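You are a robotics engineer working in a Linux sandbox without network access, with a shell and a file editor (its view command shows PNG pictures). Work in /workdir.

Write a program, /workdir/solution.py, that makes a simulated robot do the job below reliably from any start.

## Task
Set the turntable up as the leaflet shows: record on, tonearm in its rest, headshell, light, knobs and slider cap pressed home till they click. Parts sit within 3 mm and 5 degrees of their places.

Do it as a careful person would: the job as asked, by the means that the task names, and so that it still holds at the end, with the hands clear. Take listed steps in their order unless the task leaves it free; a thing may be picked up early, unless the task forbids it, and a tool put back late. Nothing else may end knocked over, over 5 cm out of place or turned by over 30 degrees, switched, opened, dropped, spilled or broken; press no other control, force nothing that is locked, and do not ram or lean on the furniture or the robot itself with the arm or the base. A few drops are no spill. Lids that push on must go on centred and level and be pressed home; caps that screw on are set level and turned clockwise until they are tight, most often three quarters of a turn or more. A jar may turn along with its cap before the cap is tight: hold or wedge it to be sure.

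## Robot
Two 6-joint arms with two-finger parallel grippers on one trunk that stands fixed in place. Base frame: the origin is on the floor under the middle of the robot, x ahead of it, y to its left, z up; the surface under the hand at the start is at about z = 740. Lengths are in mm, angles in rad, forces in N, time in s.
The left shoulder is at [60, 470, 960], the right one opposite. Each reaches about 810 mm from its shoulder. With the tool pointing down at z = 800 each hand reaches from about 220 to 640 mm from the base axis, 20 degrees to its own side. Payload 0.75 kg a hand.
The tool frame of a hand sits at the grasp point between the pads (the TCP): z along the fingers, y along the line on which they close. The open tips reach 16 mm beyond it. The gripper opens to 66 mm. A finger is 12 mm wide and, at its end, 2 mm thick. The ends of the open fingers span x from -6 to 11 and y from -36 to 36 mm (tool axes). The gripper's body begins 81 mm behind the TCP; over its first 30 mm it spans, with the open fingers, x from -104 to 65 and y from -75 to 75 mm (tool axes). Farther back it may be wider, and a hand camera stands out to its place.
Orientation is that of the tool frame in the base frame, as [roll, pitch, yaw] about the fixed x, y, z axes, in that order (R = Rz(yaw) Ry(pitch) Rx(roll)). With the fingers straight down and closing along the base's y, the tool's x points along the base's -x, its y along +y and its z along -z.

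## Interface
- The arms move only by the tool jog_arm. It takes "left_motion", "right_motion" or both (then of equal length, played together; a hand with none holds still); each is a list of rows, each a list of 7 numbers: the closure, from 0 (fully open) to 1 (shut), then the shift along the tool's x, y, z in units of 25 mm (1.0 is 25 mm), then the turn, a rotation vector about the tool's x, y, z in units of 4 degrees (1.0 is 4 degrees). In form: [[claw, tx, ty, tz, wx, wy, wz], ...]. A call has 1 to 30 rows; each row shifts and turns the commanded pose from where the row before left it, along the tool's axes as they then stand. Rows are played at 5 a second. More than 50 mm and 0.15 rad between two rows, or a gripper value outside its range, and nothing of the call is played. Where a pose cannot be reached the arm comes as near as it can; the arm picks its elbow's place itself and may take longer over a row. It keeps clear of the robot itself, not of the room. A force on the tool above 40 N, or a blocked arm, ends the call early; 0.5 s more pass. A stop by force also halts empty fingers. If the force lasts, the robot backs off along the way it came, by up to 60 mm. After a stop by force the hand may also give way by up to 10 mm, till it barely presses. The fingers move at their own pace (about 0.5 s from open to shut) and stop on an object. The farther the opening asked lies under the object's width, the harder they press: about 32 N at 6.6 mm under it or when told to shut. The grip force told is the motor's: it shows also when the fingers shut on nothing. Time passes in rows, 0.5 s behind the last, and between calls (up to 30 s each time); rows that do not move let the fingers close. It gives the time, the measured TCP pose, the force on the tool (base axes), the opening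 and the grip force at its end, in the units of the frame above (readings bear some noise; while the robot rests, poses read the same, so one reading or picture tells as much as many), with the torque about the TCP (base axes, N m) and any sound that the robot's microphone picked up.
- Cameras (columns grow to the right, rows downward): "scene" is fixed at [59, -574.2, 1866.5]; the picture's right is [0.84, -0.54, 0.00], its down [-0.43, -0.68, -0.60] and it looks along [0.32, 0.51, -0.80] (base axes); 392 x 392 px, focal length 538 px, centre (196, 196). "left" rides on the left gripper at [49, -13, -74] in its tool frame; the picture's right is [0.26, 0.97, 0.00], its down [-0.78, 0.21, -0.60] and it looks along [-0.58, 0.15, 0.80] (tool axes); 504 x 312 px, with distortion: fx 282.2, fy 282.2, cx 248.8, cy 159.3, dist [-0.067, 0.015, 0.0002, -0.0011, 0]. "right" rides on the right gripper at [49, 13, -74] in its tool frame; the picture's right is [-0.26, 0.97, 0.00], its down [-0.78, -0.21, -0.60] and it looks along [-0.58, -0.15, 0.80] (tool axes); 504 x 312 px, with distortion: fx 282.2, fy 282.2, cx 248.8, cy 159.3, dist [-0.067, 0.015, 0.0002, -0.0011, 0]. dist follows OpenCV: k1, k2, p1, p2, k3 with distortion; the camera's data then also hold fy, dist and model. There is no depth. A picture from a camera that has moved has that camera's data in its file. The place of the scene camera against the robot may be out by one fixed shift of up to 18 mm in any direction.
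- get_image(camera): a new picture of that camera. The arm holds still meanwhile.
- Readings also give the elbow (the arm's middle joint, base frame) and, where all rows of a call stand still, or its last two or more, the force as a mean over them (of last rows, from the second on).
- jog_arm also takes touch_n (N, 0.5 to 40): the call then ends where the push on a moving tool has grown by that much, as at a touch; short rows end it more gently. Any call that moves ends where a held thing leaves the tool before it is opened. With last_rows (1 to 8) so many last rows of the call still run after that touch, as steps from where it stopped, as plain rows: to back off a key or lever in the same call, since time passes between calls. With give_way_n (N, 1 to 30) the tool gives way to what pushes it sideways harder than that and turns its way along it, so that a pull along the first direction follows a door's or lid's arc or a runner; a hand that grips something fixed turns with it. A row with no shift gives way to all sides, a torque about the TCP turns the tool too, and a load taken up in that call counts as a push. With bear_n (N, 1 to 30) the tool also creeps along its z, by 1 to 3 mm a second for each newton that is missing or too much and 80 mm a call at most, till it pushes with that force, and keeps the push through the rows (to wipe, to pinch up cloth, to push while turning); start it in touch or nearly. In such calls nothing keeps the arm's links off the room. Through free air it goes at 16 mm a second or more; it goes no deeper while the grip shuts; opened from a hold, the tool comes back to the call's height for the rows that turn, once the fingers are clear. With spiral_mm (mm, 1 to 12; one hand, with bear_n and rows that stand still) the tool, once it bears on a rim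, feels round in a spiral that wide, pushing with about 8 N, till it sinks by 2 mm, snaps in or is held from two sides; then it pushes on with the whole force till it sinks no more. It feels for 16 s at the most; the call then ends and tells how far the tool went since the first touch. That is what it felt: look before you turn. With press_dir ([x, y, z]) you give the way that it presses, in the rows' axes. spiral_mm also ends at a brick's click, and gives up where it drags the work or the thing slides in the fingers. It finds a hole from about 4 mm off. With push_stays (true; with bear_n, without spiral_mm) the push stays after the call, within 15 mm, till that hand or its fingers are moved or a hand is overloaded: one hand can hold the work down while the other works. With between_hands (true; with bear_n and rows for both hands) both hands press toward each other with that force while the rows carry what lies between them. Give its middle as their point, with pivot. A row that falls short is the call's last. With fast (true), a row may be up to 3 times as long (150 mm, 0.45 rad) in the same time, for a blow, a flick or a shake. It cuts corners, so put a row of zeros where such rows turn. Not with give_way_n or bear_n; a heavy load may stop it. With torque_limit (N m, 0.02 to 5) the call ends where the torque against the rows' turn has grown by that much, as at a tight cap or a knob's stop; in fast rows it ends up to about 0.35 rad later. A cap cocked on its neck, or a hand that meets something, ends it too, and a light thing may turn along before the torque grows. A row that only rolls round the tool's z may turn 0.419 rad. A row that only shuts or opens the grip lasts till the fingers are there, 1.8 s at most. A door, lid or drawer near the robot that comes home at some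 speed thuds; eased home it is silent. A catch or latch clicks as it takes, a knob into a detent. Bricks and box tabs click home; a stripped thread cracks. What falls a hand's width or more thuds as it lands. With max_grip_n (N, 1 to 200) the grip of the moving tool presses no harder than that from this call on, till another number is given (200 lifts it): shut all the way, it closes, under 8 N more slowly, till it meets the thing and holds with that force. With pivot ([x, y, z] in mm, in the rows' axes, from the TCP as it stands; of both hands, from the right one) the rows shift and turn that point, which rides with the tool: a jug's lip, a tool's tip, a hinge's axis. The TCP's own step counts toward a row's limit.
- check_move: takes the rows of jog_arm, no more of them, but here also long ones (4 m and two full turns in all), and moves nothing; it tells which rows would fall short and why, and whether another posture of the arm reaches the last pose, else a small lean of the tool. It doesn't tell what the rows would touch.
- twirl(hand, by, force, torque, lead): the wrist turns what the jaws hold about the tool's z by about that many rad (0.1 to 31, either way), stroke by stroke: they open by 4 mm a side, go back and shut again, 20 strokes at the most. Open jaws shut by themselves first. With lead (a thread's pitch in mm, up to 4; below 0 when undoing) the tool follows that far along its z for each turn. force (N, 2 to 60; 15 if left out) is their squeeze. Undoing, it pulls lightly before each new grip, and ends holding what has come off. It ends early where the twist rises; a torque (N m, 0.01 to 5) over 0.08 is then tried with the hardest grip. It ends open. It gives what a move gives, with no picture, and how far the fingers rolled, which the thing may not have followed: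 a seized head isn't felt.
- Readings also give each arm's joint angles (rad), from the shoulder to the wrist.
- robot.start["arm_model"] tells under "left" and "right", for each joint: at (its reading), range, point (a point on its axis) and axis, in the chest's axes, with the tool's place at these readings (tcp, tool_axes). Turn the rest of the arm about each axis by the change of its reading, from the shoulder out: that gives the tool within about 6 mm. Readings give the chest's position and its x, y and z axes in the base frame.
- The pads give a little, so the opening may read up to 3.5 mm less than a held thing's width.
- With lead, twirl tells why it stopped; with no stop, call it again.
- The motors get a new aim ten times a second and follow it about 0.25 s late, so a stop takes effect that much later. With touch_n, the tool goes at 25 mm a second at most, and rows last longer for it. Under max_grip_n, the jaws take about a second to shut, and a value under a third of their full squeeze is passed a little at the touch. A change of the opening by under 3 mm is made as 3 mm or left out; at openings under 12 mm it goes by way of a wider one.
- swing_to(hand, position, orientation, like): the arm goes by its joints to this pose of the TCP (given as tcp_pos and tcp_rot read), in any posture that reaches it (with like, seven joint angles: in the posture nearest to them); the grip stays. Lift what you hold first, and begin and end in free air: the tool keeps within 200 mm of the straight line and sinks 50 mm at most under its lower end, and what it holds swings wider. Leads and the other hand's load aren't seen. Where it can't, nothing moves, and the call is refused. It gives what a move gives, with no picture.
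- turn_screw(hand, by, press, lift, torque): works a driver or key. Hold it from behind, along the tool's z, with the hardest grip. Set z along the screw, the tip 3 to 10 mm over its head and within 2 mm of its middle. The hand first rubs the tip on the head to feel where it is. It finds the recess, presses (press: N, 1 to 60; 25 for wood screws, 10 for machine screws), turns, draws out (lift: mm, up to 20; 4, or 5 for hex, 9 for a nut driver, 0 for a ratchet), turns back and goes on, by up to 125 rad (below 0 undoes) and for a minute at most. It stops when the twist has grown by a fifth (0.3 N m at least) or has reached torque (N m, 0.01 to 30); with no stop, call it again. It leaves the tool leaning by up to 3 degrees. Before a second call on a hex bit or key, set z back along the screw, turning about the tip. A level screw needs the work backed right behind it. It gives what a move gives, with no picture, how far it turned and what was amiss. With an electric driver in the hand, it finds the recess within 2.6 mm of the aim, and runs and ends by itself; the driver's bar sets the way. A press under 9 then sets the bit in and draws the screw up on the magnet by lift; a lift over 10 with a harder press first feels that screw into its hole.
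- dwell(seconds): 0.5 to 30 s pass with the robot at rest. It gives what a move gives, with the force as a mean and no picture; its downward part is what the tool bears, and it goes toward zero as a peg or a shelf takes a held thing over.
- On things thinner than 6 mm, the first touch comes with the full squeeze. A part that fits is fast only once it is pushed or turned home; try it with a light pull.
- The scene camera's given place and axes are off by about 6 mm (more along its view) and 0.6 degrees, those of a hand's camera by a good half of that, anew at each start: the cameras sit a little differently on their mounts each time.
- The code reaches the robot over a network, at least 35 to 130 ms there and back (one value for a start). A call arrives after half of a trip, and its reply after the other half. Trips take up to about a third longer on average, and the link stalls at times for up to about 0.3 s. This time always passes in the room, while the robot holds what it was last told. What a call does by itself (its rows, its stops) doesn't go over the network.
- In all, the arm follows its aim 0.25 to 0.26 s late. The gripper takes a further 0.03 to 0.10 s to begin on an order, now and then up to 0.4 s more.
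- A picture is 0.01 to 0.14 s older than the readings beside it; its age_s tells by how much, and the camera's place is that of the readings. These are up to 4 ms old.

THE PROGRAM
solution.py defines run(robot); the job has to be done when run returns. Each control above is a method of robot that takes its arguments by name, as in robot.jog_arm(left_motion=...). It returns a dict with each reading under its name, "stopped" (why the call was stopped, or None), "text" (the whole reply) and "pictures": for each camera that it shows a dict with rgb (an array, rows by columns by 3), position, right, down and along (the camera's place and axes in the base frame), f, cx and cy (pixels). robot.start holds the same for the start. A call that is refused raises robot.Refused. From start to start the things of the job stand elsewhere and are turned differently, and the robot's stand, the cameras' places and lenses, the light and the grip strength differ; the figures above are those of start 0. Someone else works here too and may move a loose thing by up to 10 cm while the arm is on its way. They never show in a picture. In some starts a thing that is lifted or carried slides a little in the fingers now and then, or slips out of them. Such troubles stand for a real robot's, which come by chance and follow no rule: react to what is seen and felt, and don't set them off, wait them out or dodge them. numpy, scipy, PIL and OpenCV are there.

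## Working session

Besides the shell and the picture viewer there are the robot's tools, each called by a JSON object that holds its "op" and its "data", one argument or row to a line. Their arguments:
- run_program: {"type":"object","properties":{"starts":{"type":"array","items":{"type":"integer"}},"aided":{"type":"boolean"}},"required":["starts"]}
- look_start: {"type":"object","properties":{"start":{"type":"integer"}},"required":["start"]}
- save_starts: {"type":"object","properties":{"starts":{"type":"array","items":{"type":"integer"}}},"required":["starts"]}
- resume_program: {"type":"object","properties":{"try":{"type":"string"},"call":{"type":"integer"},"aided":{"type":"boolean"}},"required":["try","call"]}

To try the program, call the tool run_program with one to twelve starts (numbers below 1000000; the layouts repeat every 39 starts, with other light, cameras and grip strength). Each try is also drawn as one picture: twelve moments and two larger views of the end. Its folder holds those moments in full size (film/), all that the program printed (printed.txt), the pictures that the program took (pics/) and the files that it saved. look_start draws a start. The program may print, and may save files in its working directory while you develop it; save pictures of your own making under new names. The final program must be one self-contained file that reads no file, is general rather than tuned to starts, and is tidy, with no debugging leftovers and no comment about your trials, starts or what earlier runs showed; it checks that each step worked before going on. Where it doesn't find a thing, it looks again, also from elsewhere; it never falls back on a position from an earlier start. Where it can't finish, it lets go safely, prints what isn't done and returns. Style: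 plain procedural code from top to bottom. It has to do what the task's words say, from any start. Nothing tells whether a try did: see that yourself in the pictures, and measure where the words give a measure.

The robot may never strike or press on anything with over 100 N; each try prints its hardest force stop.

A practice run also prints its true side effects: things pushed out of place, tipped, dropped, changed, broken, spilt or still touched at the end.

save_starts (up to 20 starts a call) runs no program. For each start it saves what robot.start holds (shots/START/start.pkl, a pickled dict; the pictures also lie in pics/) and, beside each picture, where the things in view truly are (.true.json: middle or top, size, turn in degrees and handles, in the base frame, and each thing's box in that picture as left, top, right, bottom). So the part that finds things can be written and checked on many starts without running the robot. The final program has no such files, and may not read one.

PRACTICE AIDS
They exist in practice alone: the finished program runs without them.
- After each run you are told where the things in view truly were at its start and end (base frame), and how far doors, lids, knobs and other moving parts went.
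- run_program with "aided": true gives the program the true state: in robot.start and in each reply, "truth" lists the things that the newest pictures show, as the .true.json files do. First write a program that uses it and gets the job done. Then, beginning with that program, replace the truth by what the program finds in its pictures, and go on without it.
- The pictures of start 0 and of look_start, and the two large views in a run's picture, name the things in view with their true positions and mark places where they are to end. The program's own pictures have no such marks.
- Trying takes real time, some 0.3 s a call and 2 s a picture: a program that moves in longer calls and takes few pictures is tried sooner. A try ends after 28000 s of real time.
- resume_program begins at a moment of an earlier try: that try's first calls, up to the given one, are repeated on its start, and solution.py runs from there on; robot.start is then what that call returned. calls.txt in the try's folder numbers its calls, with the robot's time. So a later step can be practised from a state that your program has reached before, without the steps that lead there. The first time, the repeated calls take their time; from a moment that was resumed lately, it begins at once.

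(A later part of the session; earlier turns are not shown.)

```bash
cd /workdir; cat src/60_sight.py src/67_survey.py; sed -n 150,215p runs/062_start328/calls.txt | cut -c1-200
```

```text
# ---------------------------------------------------------------- measuring things that are about where expected

def holder(name):
    return next((hand for hand, arm in ARMS.items() if arm.held == name), None)


def blockers_in(view, but):
    """The fingers and all things other than the named ones, as they stand in a camera's frame."""
    eye = inv(view["T"])
    found = [(finger_shape(view["width"]), inv(camera_pose(view["hand"])), 0.8)]
    found += [(SHAPES[name], eye @ T, -0.5 if name == "base" else 0.3) for name, T in PLACES.items()
              if name not in (*but, "unseen")]
    for hand, arm in ARMS.items():
        if arm.held not in (None, *but):
            found.append((SHAPES[arm.held], eye @ tool_pose(hand) @ arm.hold, 1.5))
        if hand != view["hand"]:
            found += [(form, eye @ tool_pose(hand), 2) for form in (finger_shape(arm.width), SHAPES["hand"])]
    return found


def add_sighting(view, found, stand):
    JOB.sightings.append(dict(hand=view["hand"], q=view["q"], stand=stand, T=found["T"],
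                              information=found["information"]))
    calibrate()
    view["T"] = tool_pose(view["hand"], view["q"]) @ camera_pose(view["hand"])
    if JOB.stands:
        note_base(JOB.stands[-1])


def add_stand(T):
    """Notes that the base now stands somewhere else."""
    JOB.stands.append(pose(rz(heading(T[:3, 0])), [*T[:2, 3], TABLE]))


def sight_fingers(view):
    """Measures how the camera sits against the fingers."""
    eye = ARMS[view["hand"]].camera
    found = fit(view, finger_shape(view["width"]), inv(eye), carry_matrix(eye) * ERROR_SPREADS[7], tries=4000)
    if found["support"] > 0.7:
        add_sighting(view, found, None)
    return found["support"] > 0.7


def note_base(base):
    """Notes where the base and the parts that sit on it are."""
    PLACES["base"] = base
    for name, T in JOB.seated.items():
        PLACES[name] = base @ T


def fit_base(view, T, spread):
    """Fits the base, with the parts on it hiding what is behind them. A good fit is then freed of the guess's pull."""
    covers = [dict(s, middle=apply(seat, s["middle"]), planes=s["planes"] @ inv(seat))
              for name, seat in JOB.seated.items() for s in SHAPES[name]["solids"]]
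    form = dict(SHAPES["base"], solids=SHAPES["base"]["solids"] + covers)
    blockers = blockers_in(view, ["base", *JOB.seated])
    found = fit(view, form, T, spread, blockers, tries=6000, keep=3)
    trace("base", view, found)
    if found["support"] > 0.7 and found["count"] > 100:
        freed = refine(view, form, found["T"], found["T"], 3 * spread, blockers, (1, 0.7))
        found.update(T=freed["T"], information=freed["information"])
    return found


def pins_down(found):
    """Whether a fit fixes a thing's place on the table in all directions, which a straight edge alone doesn't."""
    on_table = np.eye(6)[:, [0, 1, 5]] * [1, 1, 0.01]
    return np.linalg.eigvalsh(on_table.T @ found["information"] @ on_table)[0] > 4


def sight_base(view):
    """The base's pose as a picture shows it, or as noted if it shows little of it. The calibration learns from it."""
    expected, A, noise = sighting_slopes(view["hand"], view["q"], len(JOB.stands) - 1)
    for slide in (0, 7):
        doubt = 2 * A @ JOB.doubt @ A.T + 16 * noise + slide ** 2 * np.diag([1, 1, 0, 0, 0, 3e-5])
        found = fit_base(view, expected, np.linalg.cholesky(doubt))
        if found["count"] < 60:
            break
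        if found["support"] > 0.7 and (slide or found["surprise"] < 4):
            if slide:
                add_stand(view["T"] @ found["T"])
            if slide or found["count"] > 100:
                add_sighting(view, found, len(JOB.stands) - 1)
            view["shows_base"] = pins_down(found)
            return view["T"] @ found["T"]
    if found["count"] > 90 and found["support"] < 0.42 - 0.12 * JOB.false_alarms:
        raise Missing("base")
    return PLACES["base"]


def measure(view, name, T, axes, sizes, tries=2500, through=()):
    """Fits a thing whose pose T is known to within the sizes: three shifts and three turns in the frame axes."""
    spread = carry_matrix(inv(T) @ axes) * sizes
    found = fit(view, SHAPES[name], inv(view["T"]) @ T, spread, blockers_in(view, [name, *through]), tries)
    trace(name, view, found)
    return SimpleNamespace(T=view["T"] @ found["T"], support=found["support"], count=found["count"],
                           evidence=found["evidence"], good=found["support"] > 0.6 and found["count"] > 25)


def measure_lying(view, name, T, doubt, turn, tries=2500, through=()):
    """Fits a thing within doubt mm and turn rad of T. It lies level, unless it has come down on another thing."""
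    perched = name in JOB.handled and apply(T, SHAPES[name]["points"])[:, 2].min() > TABLE + 5
    rise, tilt = (1, 0.03) if name in DISCS else (2, 0.12) if perched else (1, 0.008)
    axes = shift(apply(T, SHAPES[name]["middle"]))
    found = measure(view, name, T, axes, [doubt, doubt, rise, tilt, tilt, turn], tries, through)
    if name == "platter" and found.good:
        spoke_turns = [found.T @ pose(rz(angle)) for angle in range(-60, 60, 10)]
        fits = [measure(view, name, T, axes, [0.3, 0.3, 0.3, 0.002, 0.002, 0.1], 100, through) for T in spoke_turns]
        found = max(fits, key=lambda candidate: candidate.evidence)
    return found


def sight_lying(view, name):
    """Measures a thing that lies near its noted place, and notes the new one."""
    for doubt, turn in ((3, 0.06), (7, 0.2)):
        found = measure_lying(view, name, PLACES[name], doubt, turn)
        if found.good:
            PLACES[name], JOB.evidence[name] = found.T, found.evidence
            return
    raise Missing(name)


def sight_from_aside(view, hand, tool):
    """Measures along the sight line of a hand's own camera, with the other hand's picture, how a part sits in it."""
    arm = ARMS[hand]
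    at, own_line = apply(tool, TIP - [0, 0, 5]), tool[:3, :3] @ ry(SIGHT_SLANT)[:, 2]
    across = unit(np.cross(at - view["T"][:3, 3], own_line))
    axes = pose(np.c_[across, np.cross(own_line, across), own_line], at)
    found = measure(view, arm.held, tool @ arm.hold, axes, [0.8, 0.3, 3, 0.012, 0.05, 0.01])
    if found.good:
        trace("aside", change=step_of(inv(axes) @ found.T @ inv(tool @ arm.hold) @ axes))
        arm.hold = inv(tool) @ found.T
    return found.good


def sight_held(view, hand):
    """Measures how a part sits in a hand. A picture tells little about how far away a small part is."""
    arm, tool = ARMS[hand], tool_pose(hand)
    depth = min(2, (SHAPES[arm.held]["radius"] / 40) ** 2)
    for sizes in ([2, 0.6, depth, 0.025, 0.06, 0.025], [6, 1, 3 * depth + 1, 0.12, 0.3, 0.15]):
        found = measure(view, arm.held, tool @ arm.hold, tool @ pose(ry(SIGHT_SLANT), TIP - [0, 0, 5]), sizes)
        if found.good:
            trace("hold", change=step_of(inv(tool) @ found.T @ inv(arm.hold)))
            arm.hold = inv(tool) @ found.T
            return True
    return False


def views_of(spots, distance=400, line=-UP, height=0):
    """Pictures of spots on the table from well above, each taken by the nearer of the empty hands."""
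    for x, y in spots:
        for hand in nearer_first((x, y)):
            if not ARMS[hand].held and watch(hand, np.array([x, y, TABLE + height]), distance, line):
                yield take_picture(hand)
                break


def search_spots(near):
    """Spots from which the whole table is seen, beginning with those nearest to a point."""
    return sorted(SURVEY, key=lambda spot: norm(spot - near[:2]))


def tell_ends_apart(name):
    """Looks closely at a part's ends, to tell its top from its foot."""
    middle = apply(PLACES[name], SHAPES[name]["middle"])
    poses, votes = [PLACES[name], PLACES[name] @ end_for_end(SHAPES[name])], np.zeros(2)
    for side in (1, -1):
        for view in views_of([middle[:2]], 200, side * poses[0][:3, 2] * [1, 1, 0] - UP):
            votes += [measure_lying(view, name, T, 3, 0.08).evidence for T in poses]
    trace("ends", votes=votes)
    PLACES[name] = poses[votes.argmax()]
    if votes.max() < 20:
        raise Missing(name)
    JOB.ends_known.add(name)


def look_for_base(near):
    for distance in (400, 340):
        if any(find_base(view) for view in views_of([near[:2], *search_spots(near)], distance)):
            return
    raise Setback("the base isn't to be seen")


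def look_for(name):
    """Looks for a thing from several sides, first where it is likely to be and then all over the table."""
    kin = [other for *pair, _ in STOWAGE if name in pair for other in pair if other in PLACES]
    near = JOB.last_seen.get(name, PLACES[(*kin, "base")[0]])[:3, 3]
    for spots, (distance, line) in product(([near[:2]], search_spots(near)), OUTLOOKS):
        for view in views_of(spots, distance, line):
            sight_base(view)
            take_stock(view, THINGS)
            if name in PLACES:
                return
    JOB.handled.add(name)
    raise Setback(f"the {name} isn't to be seen")


def tour(hand):
    """Pictures of the base from several sides and in several postures, which teach how the arm truly stands."""
    park(OTHER[hand])
    nudges = list(product(range(-30, 31, 15), (-10, 0, 10, 20), (-20, 0, 20)))
    for spot, distance, side, tilt, spin in TOUR:
        target = apply(PLACES["base"], (*spot, DECK))
        azimuth = heading(target - SHOULDERS[hand]) + side
        turns = [tool_turn(azimuth + a, tilt + b, spin + c) for a, b, c in nudges]
        if go_to_view(hand, target, distance, turns, np.abs(nudges) @ [1, 2, 1] / 15):
            view = take_picture(hand)
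            try:
                sight_base(view)
            except Missing:
                if not find_base(view):
                    look_for_base(target)
            yield view


def get_bearings():
    """Finds the base, calibrates both arms on it and notes what lies on the table."""
    PLACES["unseen"] = shift(0, 0, TABLE)
    for hand in ARMS:
        sight_fingers(make_view(hand, JOB.robot.start["pictures"][hand]))
    look_for_base(np.array([500, -60]))
    views = [*tour("right"), *tour("left")]
    for view in views:
        view["T"] = tool_pose(view["hand"], view["q"]) @ camera_pose(view["hand"])
    survey = []
    for view in views_of(SURVEY):
        take_stock(view, THINGS)
        survey.append(view)
    for view in survey + views:
        take_stock(view, [name for name in THINGS if name not in PLACES or name in ("rack", "leaflet")])
    for name in THINGS:
        if name not in PLACES:
            trace("look again", name=name)
            with suppress(Setback):
                look_for(name)
    del PLACES["unseen"]


150 242.6 s jog_arm
151 249.3 s jog_arm
152 250.7 s jog_arm
153 252.9 s swing_to
154 254.0 s swing_to
155 255.2 s jog_arm
156 255.3 s get_image
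157 257.6 s jog_arm
158 259.6 s jog_arm
159 261.5 s jog_arm
160 261.6 s get_image
161 265.9 s swing_to
162 267.4 s swing_to
163 268.6 s jog_arm
164 268.7 s get_image
165 271.7 s swing_to
166 272.9 s jog_arm
167 274.3 s jog_arm
168 274.4 s get_image
169 276.9 s jog_arm
170 278.3 s jog_arm
171 278.4 s get_image
172 280.6 s swing_to
173 280.7 s get_image
174 283.4 s swing_to
175 285.3 s swing_to
176 286.5 s swing_to
177 287.7 s jog_arm
178 289.7 s jog_arm
179 291.4 s jog_arm
180 293.4 s jog_arm
181 294.8 s jog_arm
182 297.6 s jog_arm
183 299.7 s swing_to
184 300.9 s jog_arm
185 301.1 s get_image
186 312.4 s swing_to
187 313.6 s jog_arm
188 313.8 s get_image
189 317.5 s jog_arm
190 319.5 s jog_arm
191 320.7 s jog_arm
192 322.1 s jog_arm
193 324.2 s jog_arm
194 324.3 s get_image
195 326.7 s swing_to
196 328.5 s swing_to
197 329.7 s jog_arm
198 329.8 s get_image
199 332.3 s swing_to
200 333.8 s swing_to
201 335.0 s jog_arm
202 335.1 s get_image
203 337.6 s jog_arm
204 339.1 s jog_arm
205 339.2 s get_image
206 341.3 s swing_to
207 341.4 s get_image
208 344.3 s swing_to
209 346.7 s swing_to
210 347.9 s swing_to
211 349.1 s jog_arm
212 351.1 s jog_arm
213 352.7 s jog_arm
214 354.7 s jog_arm
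215 356.1 s jog_arm
```

```bash
cd /workdir; grep -n "unseen" src/*.py; cat src/00_head.py; cat src/65_find.py; cat mk.sh; cat ed.py
```

```text
src/25_base.py:72:    unseen = [block((150, -600, 0), (900, 600, 190), "any"), block((590, -400, 0), (900, 400, 270), "any")]
src/25_base.py:73:    return {"unseen": shape(unseen), "rack": shape(rack), "tray": shape(tray, "wood", 1), "leaflet": shape(leaflet)}
src/60_sight.py:12:              if name not in (*but, "unseen")]
src/65_find.py:122:    if other in (name, "unseen") or any({name, other} == {thing, stand} for thing, stand, _ in STOWAGE):
src/67_survey.py:70:    PLACES["unseen"] = shift(0, 0, TABLE)
src/67_survey.py:88:    del PLACES["unseen"]
"""Sets the turntable up as its leaflet shows, with two arms and their hand cameras."""
from collections import Counter
from contextlib import suppress
from itertools import islice, product
from types import SimpleNamespace

import cv2
import numpy as np
from numpy.linalg import inv
from scipy.spatial import ConvexHull
from scipy.spatial.transform import Rotation

EYE = np.eye(3)
UP = EYE[2]
TABLE = 740.0

# The arms: waist, shoulder, elbow, forearm, wrist and roll.
SHOULDERS = {"left": np.array([60.0, 470, 960]), "right": np.array([60.0, -470, 960])}
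JOINT_SIGNS = {"left": np.array([-1, 1, 1, -1, 1, -1]), "right": np.ones(6)}
JOINT_AXES = np.array([2, 1, 1, 2, 1, 2])
LINKS = [(offset, ((axis + 1) % 3, (axis + 2) % 3)) for axis, offset in
         zip(JOINT_AXES, [(0, 0, 0), (0, 0, 0), (59.55, 0, 300), (0, 0, 300), (0, 0, 0), (0, 0, 0)])]
HAND_LENGTH = 199.8
FULL_OPENING = 66.0
EMPTY_WIDTH = 0.25
PAD_GIVE = 1.5
TIP = np.array([2.9, 0, 16])
STANDOFF = 42.0
SIGHT_SLANT = -28
VIEW_AIM = np.array([0, -0.18, 0.984])
FOREARM_RADIUS = 42.0
TRUNK_FRONT, STAND_FRONT, STAND_TOP = 90.0, 182.0, 840.0
OTHER = {"left": "right", "right": "left"}
ELBOW_CROOK, LEAST_BEND = np.arctan2(59.55, 300), 0.15
MASSES = [(1, 0.8, (10, 0, 210)), (2, 0.32, (0, 0, 110)), (3, 0.41, (0, 0, -45)), (4, 0.115, (0, 0, 42)),
          (5, 0.85, (-17, 0, 112))]
COMPLIANCE = np.array([12.5, 4.4, 4.3, 18, 14, 18]) / 1e6
SAG = np.array([0, 2.6, 2.2, 9, 7, 0]) / 1000
FRICTION = np.array([4, 12.5, 7.5, 2.5, 2.5, 4]) / 1000
ROW_UNITS = np.repeat([25, np.radians(4)], 3)

# How far off the mount, the six links and the camera may be: three shifts and three turns each.
ERROR_SPREADS = np.repeat([[3, 0.005]] + 6 * [[0.7, 0.002]] + [[3, 0.004]], 3, axis=1)
ERROR_SPREADS[range(1, 7), 3 + JOINT_AXES] = [0.02, 0.01, 0.01, 0.045, 0.045, 0.045]

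# For each colour, how redness, yellowness and brightness drop at its outer edge, and how much any edge counts.
COLOURS = ["any", "dark", "light", "steel", "red", "yellow", "blue", "green", "gold", "orange", "teal", "wood"]
TINTS = np.array([[0, 0, 0, 1], [0, 0, -0.6, 0.2], [0, 0, 0.6, 0.2], [-0.3, -1, 0, 0.55], [1, 0, 0, 0.1],
                  [0, 1, 0, 0.1], [-0.3, -1, 0, 0.1], [-1, 0, 0, 0.1], [0.3, 1, 0, 0.15], [1, 0.4, 0, 0.1],
                  [-1, -0.5, 0, 0.1], [1, 0.6, 0, 0.3]], np.float32)
EDGE_NOISE = 1.5
LEAST_SUPPORT = {"rack": 0.48, "light": 0.58, "leaflet": 0.86}

# The ranges of hue, saturation and brightness of the things' colours, with the table at TABLE_TINT.
TABLE_TINT = np.array([1, 0.913, 0.733])
TABLE_PAINT = ((33, 0.17, 0.45), (50, 0.38, 2))
PAINTS = [("red", (-20, 0.35, 0.25), (14, 1, 9)), ("red", (-25, 0.14, 0.25), (20, 1, 9)),
          ("blue", (205, 0.3, 0.25), (245, 1, 9)), ("blue", (200, 0.1, 0.25), (265, 1, 9)),
          ("orange", (14, 0.5, 0.3), (27, 1, 9)), ("wood", (25, 0.38, 0.3), (35, 0.75, 9)),
          ("yellow", (35, 0.42, 0.3), (62, 1, 9)), ("green", (95, 0.3, 0.25), (157, 1, 9)),
          ("teal", (150, 0.3, 0.08), (200, 1, 9)), ("grey", (-30, 0, 0.2), (330, 0.15, 9)),
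          ("white", (-30, 0, 0.9), (330, 0.13, 9)), ("white", (-30, 0, 0.5), (330, 0.16, 9)),
          ("odd", (-30, 0, 0.25), (330, 0.2, 9))]

# The turntable's base, in its own frame: x toward the controls, y toward the back.
DECK = 45.5
POST, PIVOT, REST, SOCKET, TAB = (-64, 12), (58, 50), (58, -12), (4, -84), (126, -80)
KNOB_SPOTS = {"red": (126, 72), "yellow": (126, 22), "blue": (126, -28)}
BARE_POSTS = {"light": (SOCKET, 17.9), "tonearm": (PIVOT, 34),
              **{colour + " knob": (spot, 5.9) for colour, spot in KNOB_SPOTS.items()}}
BRACE_SPOTS = np.array([(20, 92, DECK), (100, 97, DECK), (95, -98, DECK), (25, -55, DECK), (-20, -92, DECK),
                        (-54, 12, DECK + 39)])
DISCS = ("slipmat", "record")
PERCHES = {"base", "tray", "rack", *DISCS}
ALL_TILTS, UPRIGHT_TILTS = np.arange(-180, 180, 7.5), np.arange(-67.5, 68, 7.5)
STANCE_KEYS = ("cost", "tool", "pose", "hold", "back", "away", "askew", "opening")
LEG_COST = 5.0
AWKWARD_COST = 30.0
STAGING_AIMS = [(300, 0), (330, 130), (330, -130), (360, 260), (360, -260), (450, 240), (450, -240)]

# Spots on the table to look at, ways to look at them (distance and sight line),
# and views of the base (spot, distance, and side, tilt and spin of the tool).
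SURVEY = [(x, side * y) for side in (1, -1)
          for x, y in ((470, 40), (300, 100), (300, 330), (470, 460), (640, 350), (470, 240), (640, 120))]
OUTLOOKS = [(340, (0, 0, -1)), (350, (0.6, 0, -1)), (400, (-0.3, 0, -1)), (270, (0.3, 0, -1))]
TOUR = [((90, 0), 330, 0, 10, 0), ((60, 0), 310, 50, 15, 0), ((60, 0), 310, -50, 15, 0), ((70, 20), 300, 0, 20, 90),
        ((70, -20), 300, 0, 30, 180), ((40, 0), 290, 45, 30, 180), ((40, 0), 290, -45, 30, -90)]

JOB = SimpleNamespace()
ARMS = {}
PLACES = {}
SHAPES = {}
STOWAGE = []
PARTS = {}
THINGS = []


class Setback(Exception):
    """A step that didn't work and may be tried again."""


class Missing(Setback):
    """The named thing isn't where it was noted."""


# ---------------------------------------------------------------- finding things wherever they lie

def base_mask(view):
    """The pixels that the base covers where it is noted."""
    mask = np.zeros(view["rgb"].shape[:2], np.uint8)
    if "base" in PLACES:
        body = SHAPES["base"]["edges"]["mid"][SHAPES["base"]["edges"]["piece"] == 0]
        X = apply(inv(view["T"]) @ PLACES["base"], body)
        pixels = project(view, X[norm(X[:, :2]) < 2 * X[:, 2]]).astype(np.int32)
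        if len(pixels):
            cv2.fillConvexPoly(mask, cv2.convexHull(pixels), 255)
    return cv2.dilate(mask, np.ones((7, 7)))


def colour_patches(view):
    """The hulls of each colour's patches, whole and cut off at the base's outline, and the pixels of bare table."""
    hue, depth, level = cv2.split(cv2.cvtColor(view["image"], cv2.COLOR_RGB2HSV))
    table = (np.abs(hue - 45) < 20) & (np.abs(depth - 0.3) < 0.2) & (level > 45)
    if table.sum() > 3000:
        JOB.table_colour = np.median(view["image"][table], 0)
    balanced = cv2.GaussianBlur(view["image"], (0, 0), 0.6) / JOB.table_colour * TABLE_TINT
    hsv = cv2.cvtColor(balanced.astype(np.float32), cv2.COLOR_RGB2HSV)
    hsv[..., 0] = (hsv[..., 0] + 30) % 360 - 30
    patches, table, off_base = {}, cv2.inRange(hsv, *TABLE_PAINT), ~base_mask(view)
    for colour, mask in [(colour, cv2.inRange(hsv, low, high)) for colour, low, high in PAINTS] + [("odd", ~table)]:
        mask = cv2.morphologyEx(mask, cv2.MORPH_OPEN, np.ones((2, 2)))
        hulls = [cv2.convexHull(contour)[:, 0].astype(np.float32) - 1 for pixels in (mask, mask & off_base)
                 for contour in cv2.findContours(pixels, cv2.RETR_CCOMP, cv2.CHAIN_APPROX_SIMPLE)[0]
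                 if cv2.contourArea(contour, True) < -15]
        patches.setdefault(colour, []).extend({hull.tobytes(): hull for hull in hulls}.values())
    return patches, cv2.erode(table, np.ones((7, 7)))


def middle_of(hull):
    m = cv2.moments(hull)
    return np.array([m["m10"], m["m01"]]) / m["m00"]


def on_level(view, pixel, z):
    """Where the sight line of a pixel meets a level plane."""
    line = view["T"][:3, :3] @ rays(view, pixel)[0]
    return view["T"][:3, 3] + line * (z - view["T"][2, 3]) / min(line[2], -0.05)


def find_base(view):
    """Finds the base anew, by the row of coloured rings round its knobs' shafts."""
    patches = colour_patches(view)[0]
    rings = [[on_level(view, middle_of(hull), TABLE + DECK + 6 * (colour + " knob" in JOB.seated))
              for hull in patches[colour]] for colour in KNOB_SPOTS]
    yellow_spot = shift(*KNOB_SPOTS["yellow"], DECK)
    for red, yellow, blue in product(*rings):
        if abs(norm(red - blue) - 100) < 18 and norm(red + blue - 2 * yellow) < 22:
            row = pose(rz(heading(red - blue) - 90), [*(red + yellow + blue)[:2] / 3, TABLE + DECK])
            spread = carry_matrix(yellow_spot) * [3, 3, 3, 0.03, 0.03, 0.04]
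            found = fit_base(view, inv(view["T"]) @ row @ inv(yellow_spot), spread)
            if found["support"] > 0.7 and found["count"] > 100:
                add_stand(view["T"] @ found["T"])
                add_sighting(view, found, len(JOB.stands) - 1)
                return True
    return False


def floor_under(view, pixel, height):
    """The level of the highest top on which a thing may lie that is seen at the pixel, that high above its foot."""
    floors = [TABLE]
    for name in PLACES.keys() & PERCHES:
        slab = SHAPES[name]["solids"][0]
        top = apply(PLACES[name], slab["points"])[:, 2].max()
        foot = on_level(view, pixel, top + height) - (height + 0.5) * UP
        if distance_to(slab, apply(inv(PLACES[name]), foot)[None])[0] < 0:
            floors.append(top)
    return max(floors)


def patch_poses(view, hull, form, rest, handled):
    """The poses in which a shape in that rest would best fill a patch of its colour, with how well they do."""
    points, area, pixel, eye = form["painted"], cv2.contourArea(hull), middle_of(hull), inv(view["T"])
    middle = (points.min(0) + points.max(0)) / 2
    mark = apply(rest, middle)
    at = on_level(view, pixel, mark[2] + (floor_under(view, pixel, mark[2]) if handled else TABLE))
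    share = area / np.pi / (view["f"] * norm(points - middle).max() / apply(eye, at)[2]) ** 2
    if abs(at[0] - 480) > 330 or abs(at[1]) > 600 or not 0.04 < share < 1.7:
        return []
    rated = []
    for turn in range(0, 360 // form["order"] if abs(rest[2, 2]) > 0.99 else 360, 15):
        T = pose(rz(turn), at) @ shift(-mark) @ rest
        drawn = cv2.convexHull(project(view, apply(eye @ T, points)).astype(np.float32))
        shared = cv2.intersectConvexConvex(drawn, hull)[0]
        rated.append((shared / (area + cv2.contourArea(drawn) - shared), T))
    return sorted(rated, key=lambda rating: -rating[0])[:4]


def guesses(view, patches, name):
    """Poses at which a thing may stand, with how far off they may be in mm and in rad."""
    if name in PLACES:
        yield PLACES[name], 3, 0.06
    for thing, stand, T in STOWAGE:
        if name == thing and stand in PLACES and (name in DISCS or name not in JOB.handled):
            yield PLACES[stand] @ T, 5, 0.04
        if name == stand == "rack" and thing in PLACES and abs(PLACES[thing][2, 2]) < 0.3:
            yield pose(rz(heading(PLACES[thing][:3, 2]) + 90), PLACES[thing][:3, 3]) @ shift(-T[:3, 3]), 5, 0.04
    if name == "leaflet":
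        for y in (-100, 0, 100):
            yield pose(rz(-90), PLACES["base"][:3, 3] + (280, y, 0)), 35, 0.12
    form, handled = SHAPES[name], name in JOB.handled
    rests = form["rests"] + form["falls"] if handled else form["rests"][:1]
    for hull in patches.get(form["paint"], ()):
        rated = [rating for rest in rests for rating in patch_poses(view, hull, form, rest, handled)]
        least = max([0.5] + [share - 0.12 for share, _ in rated])
        yield from ((T, 2 + form["radius"] / 20, 0.15) for share, T in rated if share > least)


def is_near(name, A, B):
    """Whether two poses of a thing are about the same."""
    form = SHAPES[name]
    axes = [2] if form["order"] > 6 else [0, 2]
    return norm(apply(A, form["middle"]) - apply(B, form["middle"])) < 4 and norm((A - B)[:3, axes].T).max() < 0.2


def overlap(name, T, other):
    """Whether a thing at T would stand where another one is noted."""
    if other in (name, "unseen") or any({name, other} == {thing, stand} for thing, stand, _ in STOWAGE):
        return False
    middle = apply(inv(PLACES[other]) @ T, SHAPES[name]["middle"])[None]
    return min(distance_to(s, middle)[0] for s in SHAPES[other]["solids"]) < 4


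def take_stock(view, names):
    """Notes the loose things that a picture shows better than they were seen before, and where it shows the table."""
    patches, bare = colour_patches(view)
    for name in names:
        tried = []
        for T, doubt, turn in guesses(view, patches, name) if name not in JOB.seated and not holder(name) else ():
            rivals = [other for other in PLACES if overlap(name, T, other)]
            if any(other not in JOB.evidence for other in rivals) or any(is_near(name, T, other) for other in tried):
                continue
            found = measure_lying(view, name, T, doubt, turn, int(150 * doubt), rivals)
            tried += [found.T if found.good else T]
            to_beat = [JOB.evidence.get(other, 0) for other in [name, *rivals]]
            least = np.clip(SHAPES[name]["radius"] / 3, 10, 22)
            if found.support > LEAST_SUPPORT.get(name, 0.7) and found.evidence > max(least, *to_beat):
                for other in rivals:
                    forget(other)
                PLACES[name], JOB.evidence[name] = found.T, found.evidence
                JOB.ends_known.discard(name)
    grid = np.array(list(product(range(100, 900, 10), range(-600, 600, 10), [TABLE])))
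    pixels = project(view, apply(inv(view["T"]), grid))
    JOB.bare_table = np.vstack([JOB.bare_table, grid[in_picture(view, pixels) & (pick_pixels(bare, pixels) > 250), :2]])


def forget(name):
    JOB.ends_known.discard(name)
    if name in PLACES:
        JOB.last_seen[name] = PLACES[name]
    for notes in (PLACES, JOB.evidence, JOB.seated):
        notes.pop(name, None)


#!/bin/bash
cat src/*.py dbg.py "$@" > solution.py && python -c "import solution;solution.run"
def sub(p,*pairs):
    s=open(p).read()
    for a,b in zip(pairs[::2],pairs[1::2]):
        assert s.count(a)==1,(p,a,s.count(a));s=s.replace(a,b)
    open(p,'w').write(s)
def cut(p,a,b,new):
    s=open(p).read();i=s.index(a);j=s.index(b,i+1) if b else len(s)
    open(p,'w').write(s[:i]+new+s[j:])
```

```bash
cd /workdir; cat src/25_base.py src/70_plan.py; ls runs | tail -30
```

```text
# ---------------------------------------------------------------- the hand and the turntable's base

def finger_shape(width):
    """The two fingers in the tool's frame. Only the edges that stand against the background are looked for."""
    pieces = []
    for side in (-1, 1):
        def across(points):
            return (np.array(points) + [0, width / 2, 0]) * [1, side, 1]

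        def on_outline(x, y, z):
            return (z > 15.9) | (z > -30) & ((x > 0) == (side * y - width / 2 > 0.85 + 0.27 * (16 - z)))

        corners = [*product((-2.1, 7.9), (0, 1.7), [16]), *product((-24, 20), (6.1, 28.7), [-45])]
        pieces.append(only_edges(solid(across(corners), "dark"), on_outline))
        ring = circle_points(10, 0)[:, [0, 2, 1]]
        boss = [ring + (x, y, z) for x, z in ((17, -50), (19, -66)) for y in (8.5, 28)]
        pieces.append(solid(across(np.vstack(boss + [[(-24, 6, -45), (-24, 29, -45)]])), "dark", 0))
    return shape(pieces)


def hand_shape():
    """The gripper's body, its camera and the wrist, in the tool's frame."""
    boxes = [((-32, -81, -118), (32, 81, -62)), ((-116, -35, -141), (-16, 35, -83)), ((20, -35, -112), (71, 35, -68))]
    return shape([block(low, high, "dark") for low, high in boxes] + [rod(38, -260, -92, "dark")])


def hand_spheres(hand, width):
    """Spheres (x, y, z, radius) that cover the hand, with a margin that grows away from the fingertips."""
    spheres = []
    for z, side in product((16, 12, 8, 3, -3, -10, -18, -27, -36, -45), (-1, 1)):
        back = (16 - z) / 61
        for x, y in product((-2.1 - 20 * back, 2.9 - 5 * back, 7.9 + 10 * back), (8 * back, 1.7 + 25 * back)):
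            spheres.append((x, side * (width / 2 + y), z, 0.3 + 4 * back))
    spheres += [(x, side * (width / 2 + 17), z, 17) for x, z, side in product((-12, 14), (-56, -74), (-1, 1))]
    spheres += [(x, y, -97, 21) for x, y in product((-8, 8), range(-60, 61, 20))]
    spheres += [(x, y, -112, 29) for x, y in product((-45, -66, -87), (-6, 6))]
    spheres += [(*ARMS[hand].camera[:2, 3], -90, 22), (28, 0, -102, 22)]
    spheres += [(0, 0, z, 38) for z in (-130, -165, -200)]
    return np.array(spheres, float)


def base_shape():
    body = block((-160, -110, 0), (160, 110, DECK), "dark", fillet=6.3, weight=0.5)
    pieces = [only_edges(body, lambda x, y, z: z > 12)]
    for colour, spot in KNOB_SPOTS.items():
        T = shift(*spot, DECK)
        pieces += [printed_circle(15.5, 0, colour, T), printed_circle(11.9, 0, colour, T, hole=True),
                   rod(2.95, 2, 14.5, "any", T, (0, 0.6), 0.5)]
    T = shift(*PIVOT, DECK)
    pieces += [rod(17, 0, 11.8, "dark", T, (0, 0.7), 0.5), rod(3.95, 11.8, 26.7, "any", T, (0, 0.8), 0.5)]
    T = shift(*SOCKET, DECK)
    pieces += [rod(8.95, 0, 12.2, "any", T, (0, 0.5)), printed_circle(3.3, 12.2, "light", T, hole=True, weight=0.5)]
    T = shift(*POST, DECK)
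    pieces += [printed_circle(12, 1.9, "light", T), rod(4.9, 1.9, 17.8, "gold", T, (0, 0.8))]
    T = shift(*REST, DECK)
    pieces += [block((-7.8, -3.9, 0), (7.8, 3.9, 26.6), "dark", weight=0.5, T=T)]
    pieces += [block((x, -3.9, 26.6), (x + 3.2, 3.9, 33.6), "dark", weight=0.5, T=T) for x in (-7.8, 4.6)]
    T = shift(*TAB, DECK)
    pieces += [block((-3.9, -0.95, 0), (3.9, 0.95, 11.7), "any", weight=0.5, T=T),
               printed_box(20, 2, 0, "dark", T, weight=0.5)]
    return shape(pieces)


def bystander_shapes():
    """The things that stay where they are."""
    rack = [block((-70, -55, 0), (70, 55, 8), "wood")]
    rack += [block((-70, y - 3, 8), (70, y + 3, 40), "wood") for y in (-35, -23, 23, 35)]
    tray = [block((-30, -55, 0), (30, 55, 16), "wood"), printed_circle(3.5, 16, "dark", shift(0, 30, 0))]
    tray += [block((x, -37, 16), (x + 5.7, -15, 19.5), "any", weight=0.5) for x in (-15.7, 10)]
    leaflet = [block((-210, 0, 0), (210, 3, 302), "light", T=shift(0, -98, 3) @ pose(rx(-29))),
               block((-190, 20, 0), (190, 96, 190), "any", weight=0)]
    unseen = [block((150, -600, 0), (900, 600, 190), "any"), block((590, -400, 0), (900, 400, 270), "any")]
    return {"unseen": shape(unseen), "rack": shape(rack), "tray": shape(tray, "wood", 1), "leaflet": shape(leaflet)}


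# ---------------------------------------------------------------- choosing hands and holds
# A stop is a pose of a part, with all the stances in which a hand can hold it there.
# A leg takes the part from one stop to another in one hand and with one hold.

def off_seat(name, T, base):
    """How far the middle of a part at T is from its place, in the base's frame."""
    return apply(inv(base) @ T, SHAPES[name]["middle"]) - apply(PARTS[name].seat, SHAPES[name]["middle"])


def seat_poses(name):
    """Poses in which a part may be brought to its seat. A disc comes in a little aslant and is let go above it."""
    part, seat = PARTS[name], PLACES["base"] @ PARTS[name].seat
    if name in DISCS:
        return np.array([seat @ pose(rz(turn)) @ shift(0, 0, 10) @ pose(ry(-slant)) @ flip
                         for turn in range(0, 360, 5) for slant in (3, 6) for flip in part.turns[[0, 36]]])
    if name == "platter":
        return np.array([seat @ pose(rz(turn)) @ T for turn in range(0, 120, 10) for T in part.turns])
    return seat @ part.turns


def lying_poses(name):
    """The like poses of a loose part, with its foot on the table if it is about there."""
    height = apply(PLACES[name], SHAPES[name]["points"])[:, 2].min() - TABLE
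    return moved(PLACES[name], -height * UP * (abs(height) < 4)) @ PARTS[name].turns


def askew_tools(name, tools):
    """Tool poses that meet a part a little askew, so that it turns as the fingers shut, and what they cost."""
    tips, found = tools @ shift(TIP - [0, 0, 5]), [(tools, 0.0)]
    for angle in (-13, -7, 7, 13):
        found.append((tips @ pose(rx(angle)) @ shift([0, 0, 5] - TIP), 2 + abs(angle) / 3 + 20 * (name in DISCS)))
    for angle in (-36, -24, -12, 12, 24, 36) if name in ("light", "cap") else ():
        turned_tips = tips.copy()
        turned_tips[..., :3, :3] = rz(angle) @ tips[..., :3, :3]
        found.append((turned_tips @ shift([0, 0, 5] - TIP), 2 + abs(angle) / 6))
    return found


def make_stop(name, holds, poses, leave, seat=False, askew=False):
    """The reachable stances for a part in any of the poses, from which it can be taken away by the shift leave."""
    exact, found = poses[None] @ holds[:, None], []
    for tools, price in askew_tools(name, exact) if askew else [(exact, 0.0)]:
        wrist = tools[..., 2, 3] - 97 * tools[..., 2, 2] - 60 * np.abs(tools[..., 2, 1])
        level_jaws = np.abs(tools[..., 2, 1]) < 0.3
        hold, turn = np.nonzero((tools[..., 2, 2] < 0.1) & (wrist > TABLE + 10) & (seat | level_jaws))
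        tools = tools[hold, turn]
        extra = price + (np.arccos(np.clip(-tools[:, 2, 2], -1, 1)) / 0.9) ** 2
        extra += 100 * (name == "light" and price > 0) * (np.abs(holds[hold, 2, 1]) > 0.9)
        extra += (name not in DISCS) * (1 if seat else 30) * exact[hold, turn, 2, 1] ** 2
        extra += 12 * (seat and PARTS[name].host == "tonearm") * (tools[:, :3, 0] @ unit(leave) < 0.3)
        extra += sum(2.0 * ((tools[:, :3, :3] * R).sum((1, 2)) > 2.93) for R in JOB.failed_turns)
        passes = (tools, tools @ shift(0, 0, -STANDOFF), shift(leave) @ tools)
        for (h, hand), side in product(enumerate(ARMS), (1, -1)):
            q = np.array([rough_joints(hand, T, side) for T in passes])
            room = joint_room(hand, q).min(0) - (np.ptp(q, axis=0).max(1) > 0.8)
            bend = (q[..., 2] * JOINT_SIGNS[hand][2]).min(0)
            cost = extra + 2 * np.exp(-np.maximum(room, 0) / 0.12) + 3 * np.exp((0.35 - bend) / 0.3)
            cost += 0.25 * np.abs(q[0, :, 3])
            k = np.flatnonzero(room > 0.02)
            found.append((h * len(holds) + hold[k], cost[k], tools[k], poses[turn[k]], inv(holds)[hold[k]],
                          q[1, k], q[2, k], np.full(len(k), price > 0)))
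    stop = dict(zip(("way", *STANCE_KEYS[:-1]), map(np.concatenate, zip(*found))))
    return SimpleNamespace(**stop, opening=np.zeros(len(stop["way"])), leave=leave, seat=seat)


def check_stance(name, stop, k, hand, width):
    """Settles how far the fingers open in a stance, and adds to its cost for passing close to other things."""
    T, options = stop.tool[k], []
    path = np.array([T @ shift(0, 0, -back) for back in (0, 10, 24, STANDOFF)] + [moved(T, stop.leave)])
    forearm = clearance(forearm_centres(link_frames(hand, stop.back[k][None])), FOREARM_RADIUS)[0]
    skew = np.abs(np.sin(np.arccos(np.abs(T[:3, 1] @ stop.pose[k][:3, :3]).max().clip(0, 1)))) * stop.askew[k]
    for play_room, price in ((16, 0), (8, 0.5 if stop.seat else 1.5)):
        opening = min(FULL_OPENING, width + play_room + 30 * skew)
        gap = min(hand_clearance(hand, path, opening, [name]).min(), forearm)
        options.append((price + 3 * np.exp(-gap / 2) + 8 * max(0.3 - gap, 0) if gap > -1.2 else np.inf, opening))
        if options[0][0] < 1.2:
            break
    price, stop.opening[k] = min(options)
    stop.cost[k] += price


def table_room(points, skip):
    """For each set of points just above the table, the least gap to the table's edge and to the things on it."""
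    edges = ConvexHull(JOB.bare_table).equations
    return np.minimum(clearance(points, 8, skip, table=False),
                      -(points[..., :2] @ edges[:, :2].T + edges[:, 2]).max((1, 2)))


def free_spots(name, footprint):
    """A few spots spread over the table round which the points of a part's footprint are free."""
    footprint = footprint[np.unique(np.round(footprint[:, :2] / 10), axis=0, return_index=True)[1]] * [1, 1, 0]
    grid = np.array(list(product(range(235, 580, 15), range(-345, 346, 15), [TABLE])), float)
    gaps, spots = table_room(grid[:, None] + footprint + 12 * UP, [name]), []
    for aim in STAGING_AIMS:
        k = np.argmin(norm(grid[:, :2] - aim) - 5 * gaps + 1000 * (gaps < 5))
        if gaps[k] >= 5 and all(norm(grid[k] - other) > 50 for other in spots):
            spots.append(grid[k])
    return spots


def staging_poses(name, rests):
    """Poses in which a part can be set down, to be taken anew."""
    form = SHAPES[name]
    for rest in () if name in DISCS else rests:
        centred = moved(rest, -(rest[:3, :3] @ form["middle"]) * [1, 1, 0])
        for turn in range(0, 360, 360 if form["order"] > 6 and abs(rest[2, 2]) > 0.9 else 30):
            T = pose(rz(turn)) @ centred
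            yield from (moved(T, spot) for spot in free_spots(name, apply(T, form["points"])))


def best_route(name, stops, widths, prices, held=None):
    """The cheapest chain of legs from the first stop to the second, by way of the others."""
    def cheapest(stop):
        costs = np.full(2 * len(widths), np.inf)
        np.minimum.at(costs, stop.way, stop.cost)
        return costs + np.tile(prices, 2) / 2

    costs = np.array([cheapest(stop) for stop in stops])
    if held:
        costs[0] = np.where(np.arange(costs.shape[1]) == held, 0, np.inf)
    while True:
        to_go, routes = np.full(len(stops), np.inf), [[] for _ in stops]
        to_go[1] = 0
        for _ in range(4):
            onward = (costs + to_go[:, None])[1:]
            ends, total = onward.argmin(0) + 1, costs + onward.min(0) + LEG_COST
            routes = [[(a, ends[w], w)] + routes[ends[w]] if total[a, w] < to_go[a] else routes[a]
                      for a, w in enumerate(total.argmin(1))]
            to_go = np.minimum(to_go, total.min(1))
        legs, settled = [], True
        for a, b, way in routes[0]:
            hand, hold = list(ARMS)[way // len(widths)], way % len(widths)
            ends = []
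            for i in (a, b)[bool(held) and a == 0:]:
                stop = stops[i]
                k = np.argmin(np.where(stop.way == way, stop.cost, np.inf))
                if not stop.opening[k]:
                    check_stance(name, stop, k, hand, widths[hold])
                    costs[i], settled = cheapest(stop), False
                stance = {key: getattr(stop, key)[k] for key in STANCE_KEYS}
                ends.append(SimpleNamespace(**stance, leave=stop.leave, seat=stop.seat))
            legs.append(SimpleNamespace(hand=hand, width=widths[hold], start=ends[0], end=ends[-1]))
        if settled:
            return to_go[0], legs


def plan_legs(name):
    """The cost and the legs of bringing a part to its seat, from where it lies or from the hand that has it."""
    part, hand, lift = PARTS[name], holder(name), UP * (42 if name in DISCS else 22)
    holds, widths, prices, held = part.holds, part.widths, part.costs, None
    if hand:
        holds = np.r_[holds, [inv(ARMS[hand].hold)]]
        widths, prices = np.r_[widths, ARMS[hand].width + 2], np.r_[prices, 0]
        held = (list(ARMS).index(hand) + 1) * len(holds) - 1
    out_of_seat = PLACES["base"][:3, :3] @ part.way * -(part.engaged + part.hover)
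    seat = make_stop(name, holds, seat_poses(name), out_of_seat, seat=True)
    seat.cost[seat.way == held] += 100 * bool(hand and ARMS[hand].mishaps > 1)
    start = np.zeros((0, 4, 4)) if hand else lying_poses(name)
    leave = out_of_seat if not hand and norm(off_seat(name, PLACES[name], PLACES["base"])) < part.engaged else lift
    stops = [make_stop(name, holds, start, leave), seat]
    cost, legs = best_route(name, stops, widths, prices, held)
    if cost > 2 * LEG_COST + 3:
        stops[0] = make_stop(name, holds, start, leave, askew=True)
    falls = SHAPES[name]["falls"] if name in JOB.handled else []
    for rests, enough in ((SHAPES[name]["rests"], 2 * LEG_COST + 3), (falls, 5 * LEG_COST)):
        if rests and cost > enough:
            stops += [make_stop(name, holds, T @ part.turns, lift) for T in staging_poses(name, rests)]
            for stop in stops[2:] if hand else ():
                stop.cost[(stop.way % len(holds) == len(holds) - 1) & (stop.way != held)] = np.inf
            cost, legs = best_route(name, stops, widths, prices, held)
    trace("plan", name=name, cost=cost, legs=legs)
    return cost, legs


def riders(thing):
    """The parts that go along when the base or the rack is slid."""
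    return list(JOB.seated) if thing == "base" else [name for name in DISCS if name in PLACES.keys() - JOB.seated]


def note_slid(thing, T):
    step = T @ inv(PLACES[thing])
    for name in [thing, *riders(thing)]:
        PLACES[name] = step @ PLACES[name]


def plan_towing(thing, goal):
    """The best leg for sliding the base, held by a bare post, or the rack, held by a pair of rails. May be None."""
    now, holds = PLACES[thing], []
    way = (goal - now)[:3, 3]
    along = unit(way) @ now[:3, :3]
    for x, y in product((-60, 60), (-29, 29)) if thing == "rack" else ():
        holds += grips((x, y, 33), EYE[1], -UP, 18, 6, np.arange(-75, 76, 7.5))
    for name, (spot, width) in BARE_POSTS.items() if thing == "base" else ():
        for turn in range(0, 360, 15) if name not in JOB.seated else ():
            price = norm(np.cross((*spot, 0), along)) / 20 + 2 - 2 * abs(rz(turn)[0] @ along)
            holds += grips((*spot, DECK + 8), rz(turn)[0], -UP, width, 4, np.arange(-60, 61, 10), [1], price)
    if not holds:
        return None
    tools, widths, prices = map(np.array, zip(*holds))
    stop = make_stop(thing, tools, now[None], way)
    stop.leave = np.zeros(3)
    for k, hand in enumerate(ARMS):
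        lever = np.cross(stop.tool[:, :3, 3] - SHOULDERS[hand], unit(way))[:, 2] * (thing == "base")
        stop.cost += np.where(stop.way // len(tools) == k, np.inf if ARMS[hand].held else (lever / 250) ** 4, 0)
    return next(iter(best_route(None, [stop, stop], widths, prices)[1]), None)


def towing_goals(name):
    """Groups of places, the best first, to which the rack or the base may be slid and still be about where it was."""
    if name in riders("rack") and "rack" in PLACES and "rack" not in JOB.towed:
        rack = PLACES["rack"]
        toward = unit((SHOULDERS[nearer_first(rack[:3, 3])[0]] - rack[:3, 3]) * [1, 1, 0])
        for turn, size in product((20, -20, 10, -10), (28, 14)):
            yield "rack", [moved(rack @ pose(rz(turn)), toward * size)]
    for turn in range(JOB.setbacks[name] % 3 * 15, 360, 45):
        ways = [rz(turn) @ (size, 0, 0) - JOB.towed.get("base", 0) for size in (40, 28)]
        yield "base", [moved(PLACES["base"], way) for way in ways if 15 < norm(way) < 65]


def plan_room(name, cost):
    """A small move of the rack or the base that makes a part much easier to fit: thing, goal and leg, or None."""
    best, least = None, cost - 6
    for thing, goals in towing_goals(name):
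        now, (x, y, _) = PLACES[thing], SHAPES[thing]["points"].max(0)
        footprint = list(product(np.linspace(-x, x, 25), np.linspace(-y, y, 19), [12]))
        rooms = (table_room(apply(T, footprint)[None], [thing, *riders(thing)])[0] for T in goals)
        goal = next((T for T, room in zip(goals, rooms) if room > -min(2 * JOB.setbacks[name], 6)), None)
        if goal is not None and (not best or best[0] == thing):
            note_slid(thing, goal)
            cost = plan_legs(name)[0]
            note_slid(thing, now)
            leg = plan_towing(thing, goal) if cost < least else None
            if leg and cost + leg.start.cost / 2 < least:
                best, least = (thing, goal, leg), cost + leg.start.cost / 2
    return best


059_start329
059_start330
059_start331
059_start332
059_start333
059_start334
059_start335
059_start336
059_start337
059_start338
060_start220
060_start259
060_start298
060_start334
060_start337
060_start376
061_start259
061_start298
061_start328
061_start329
061_start331
061_start333
061_start335
061_start336
062_start259
062_start298
062_start328
062_start329
062_start333
062_start336
```

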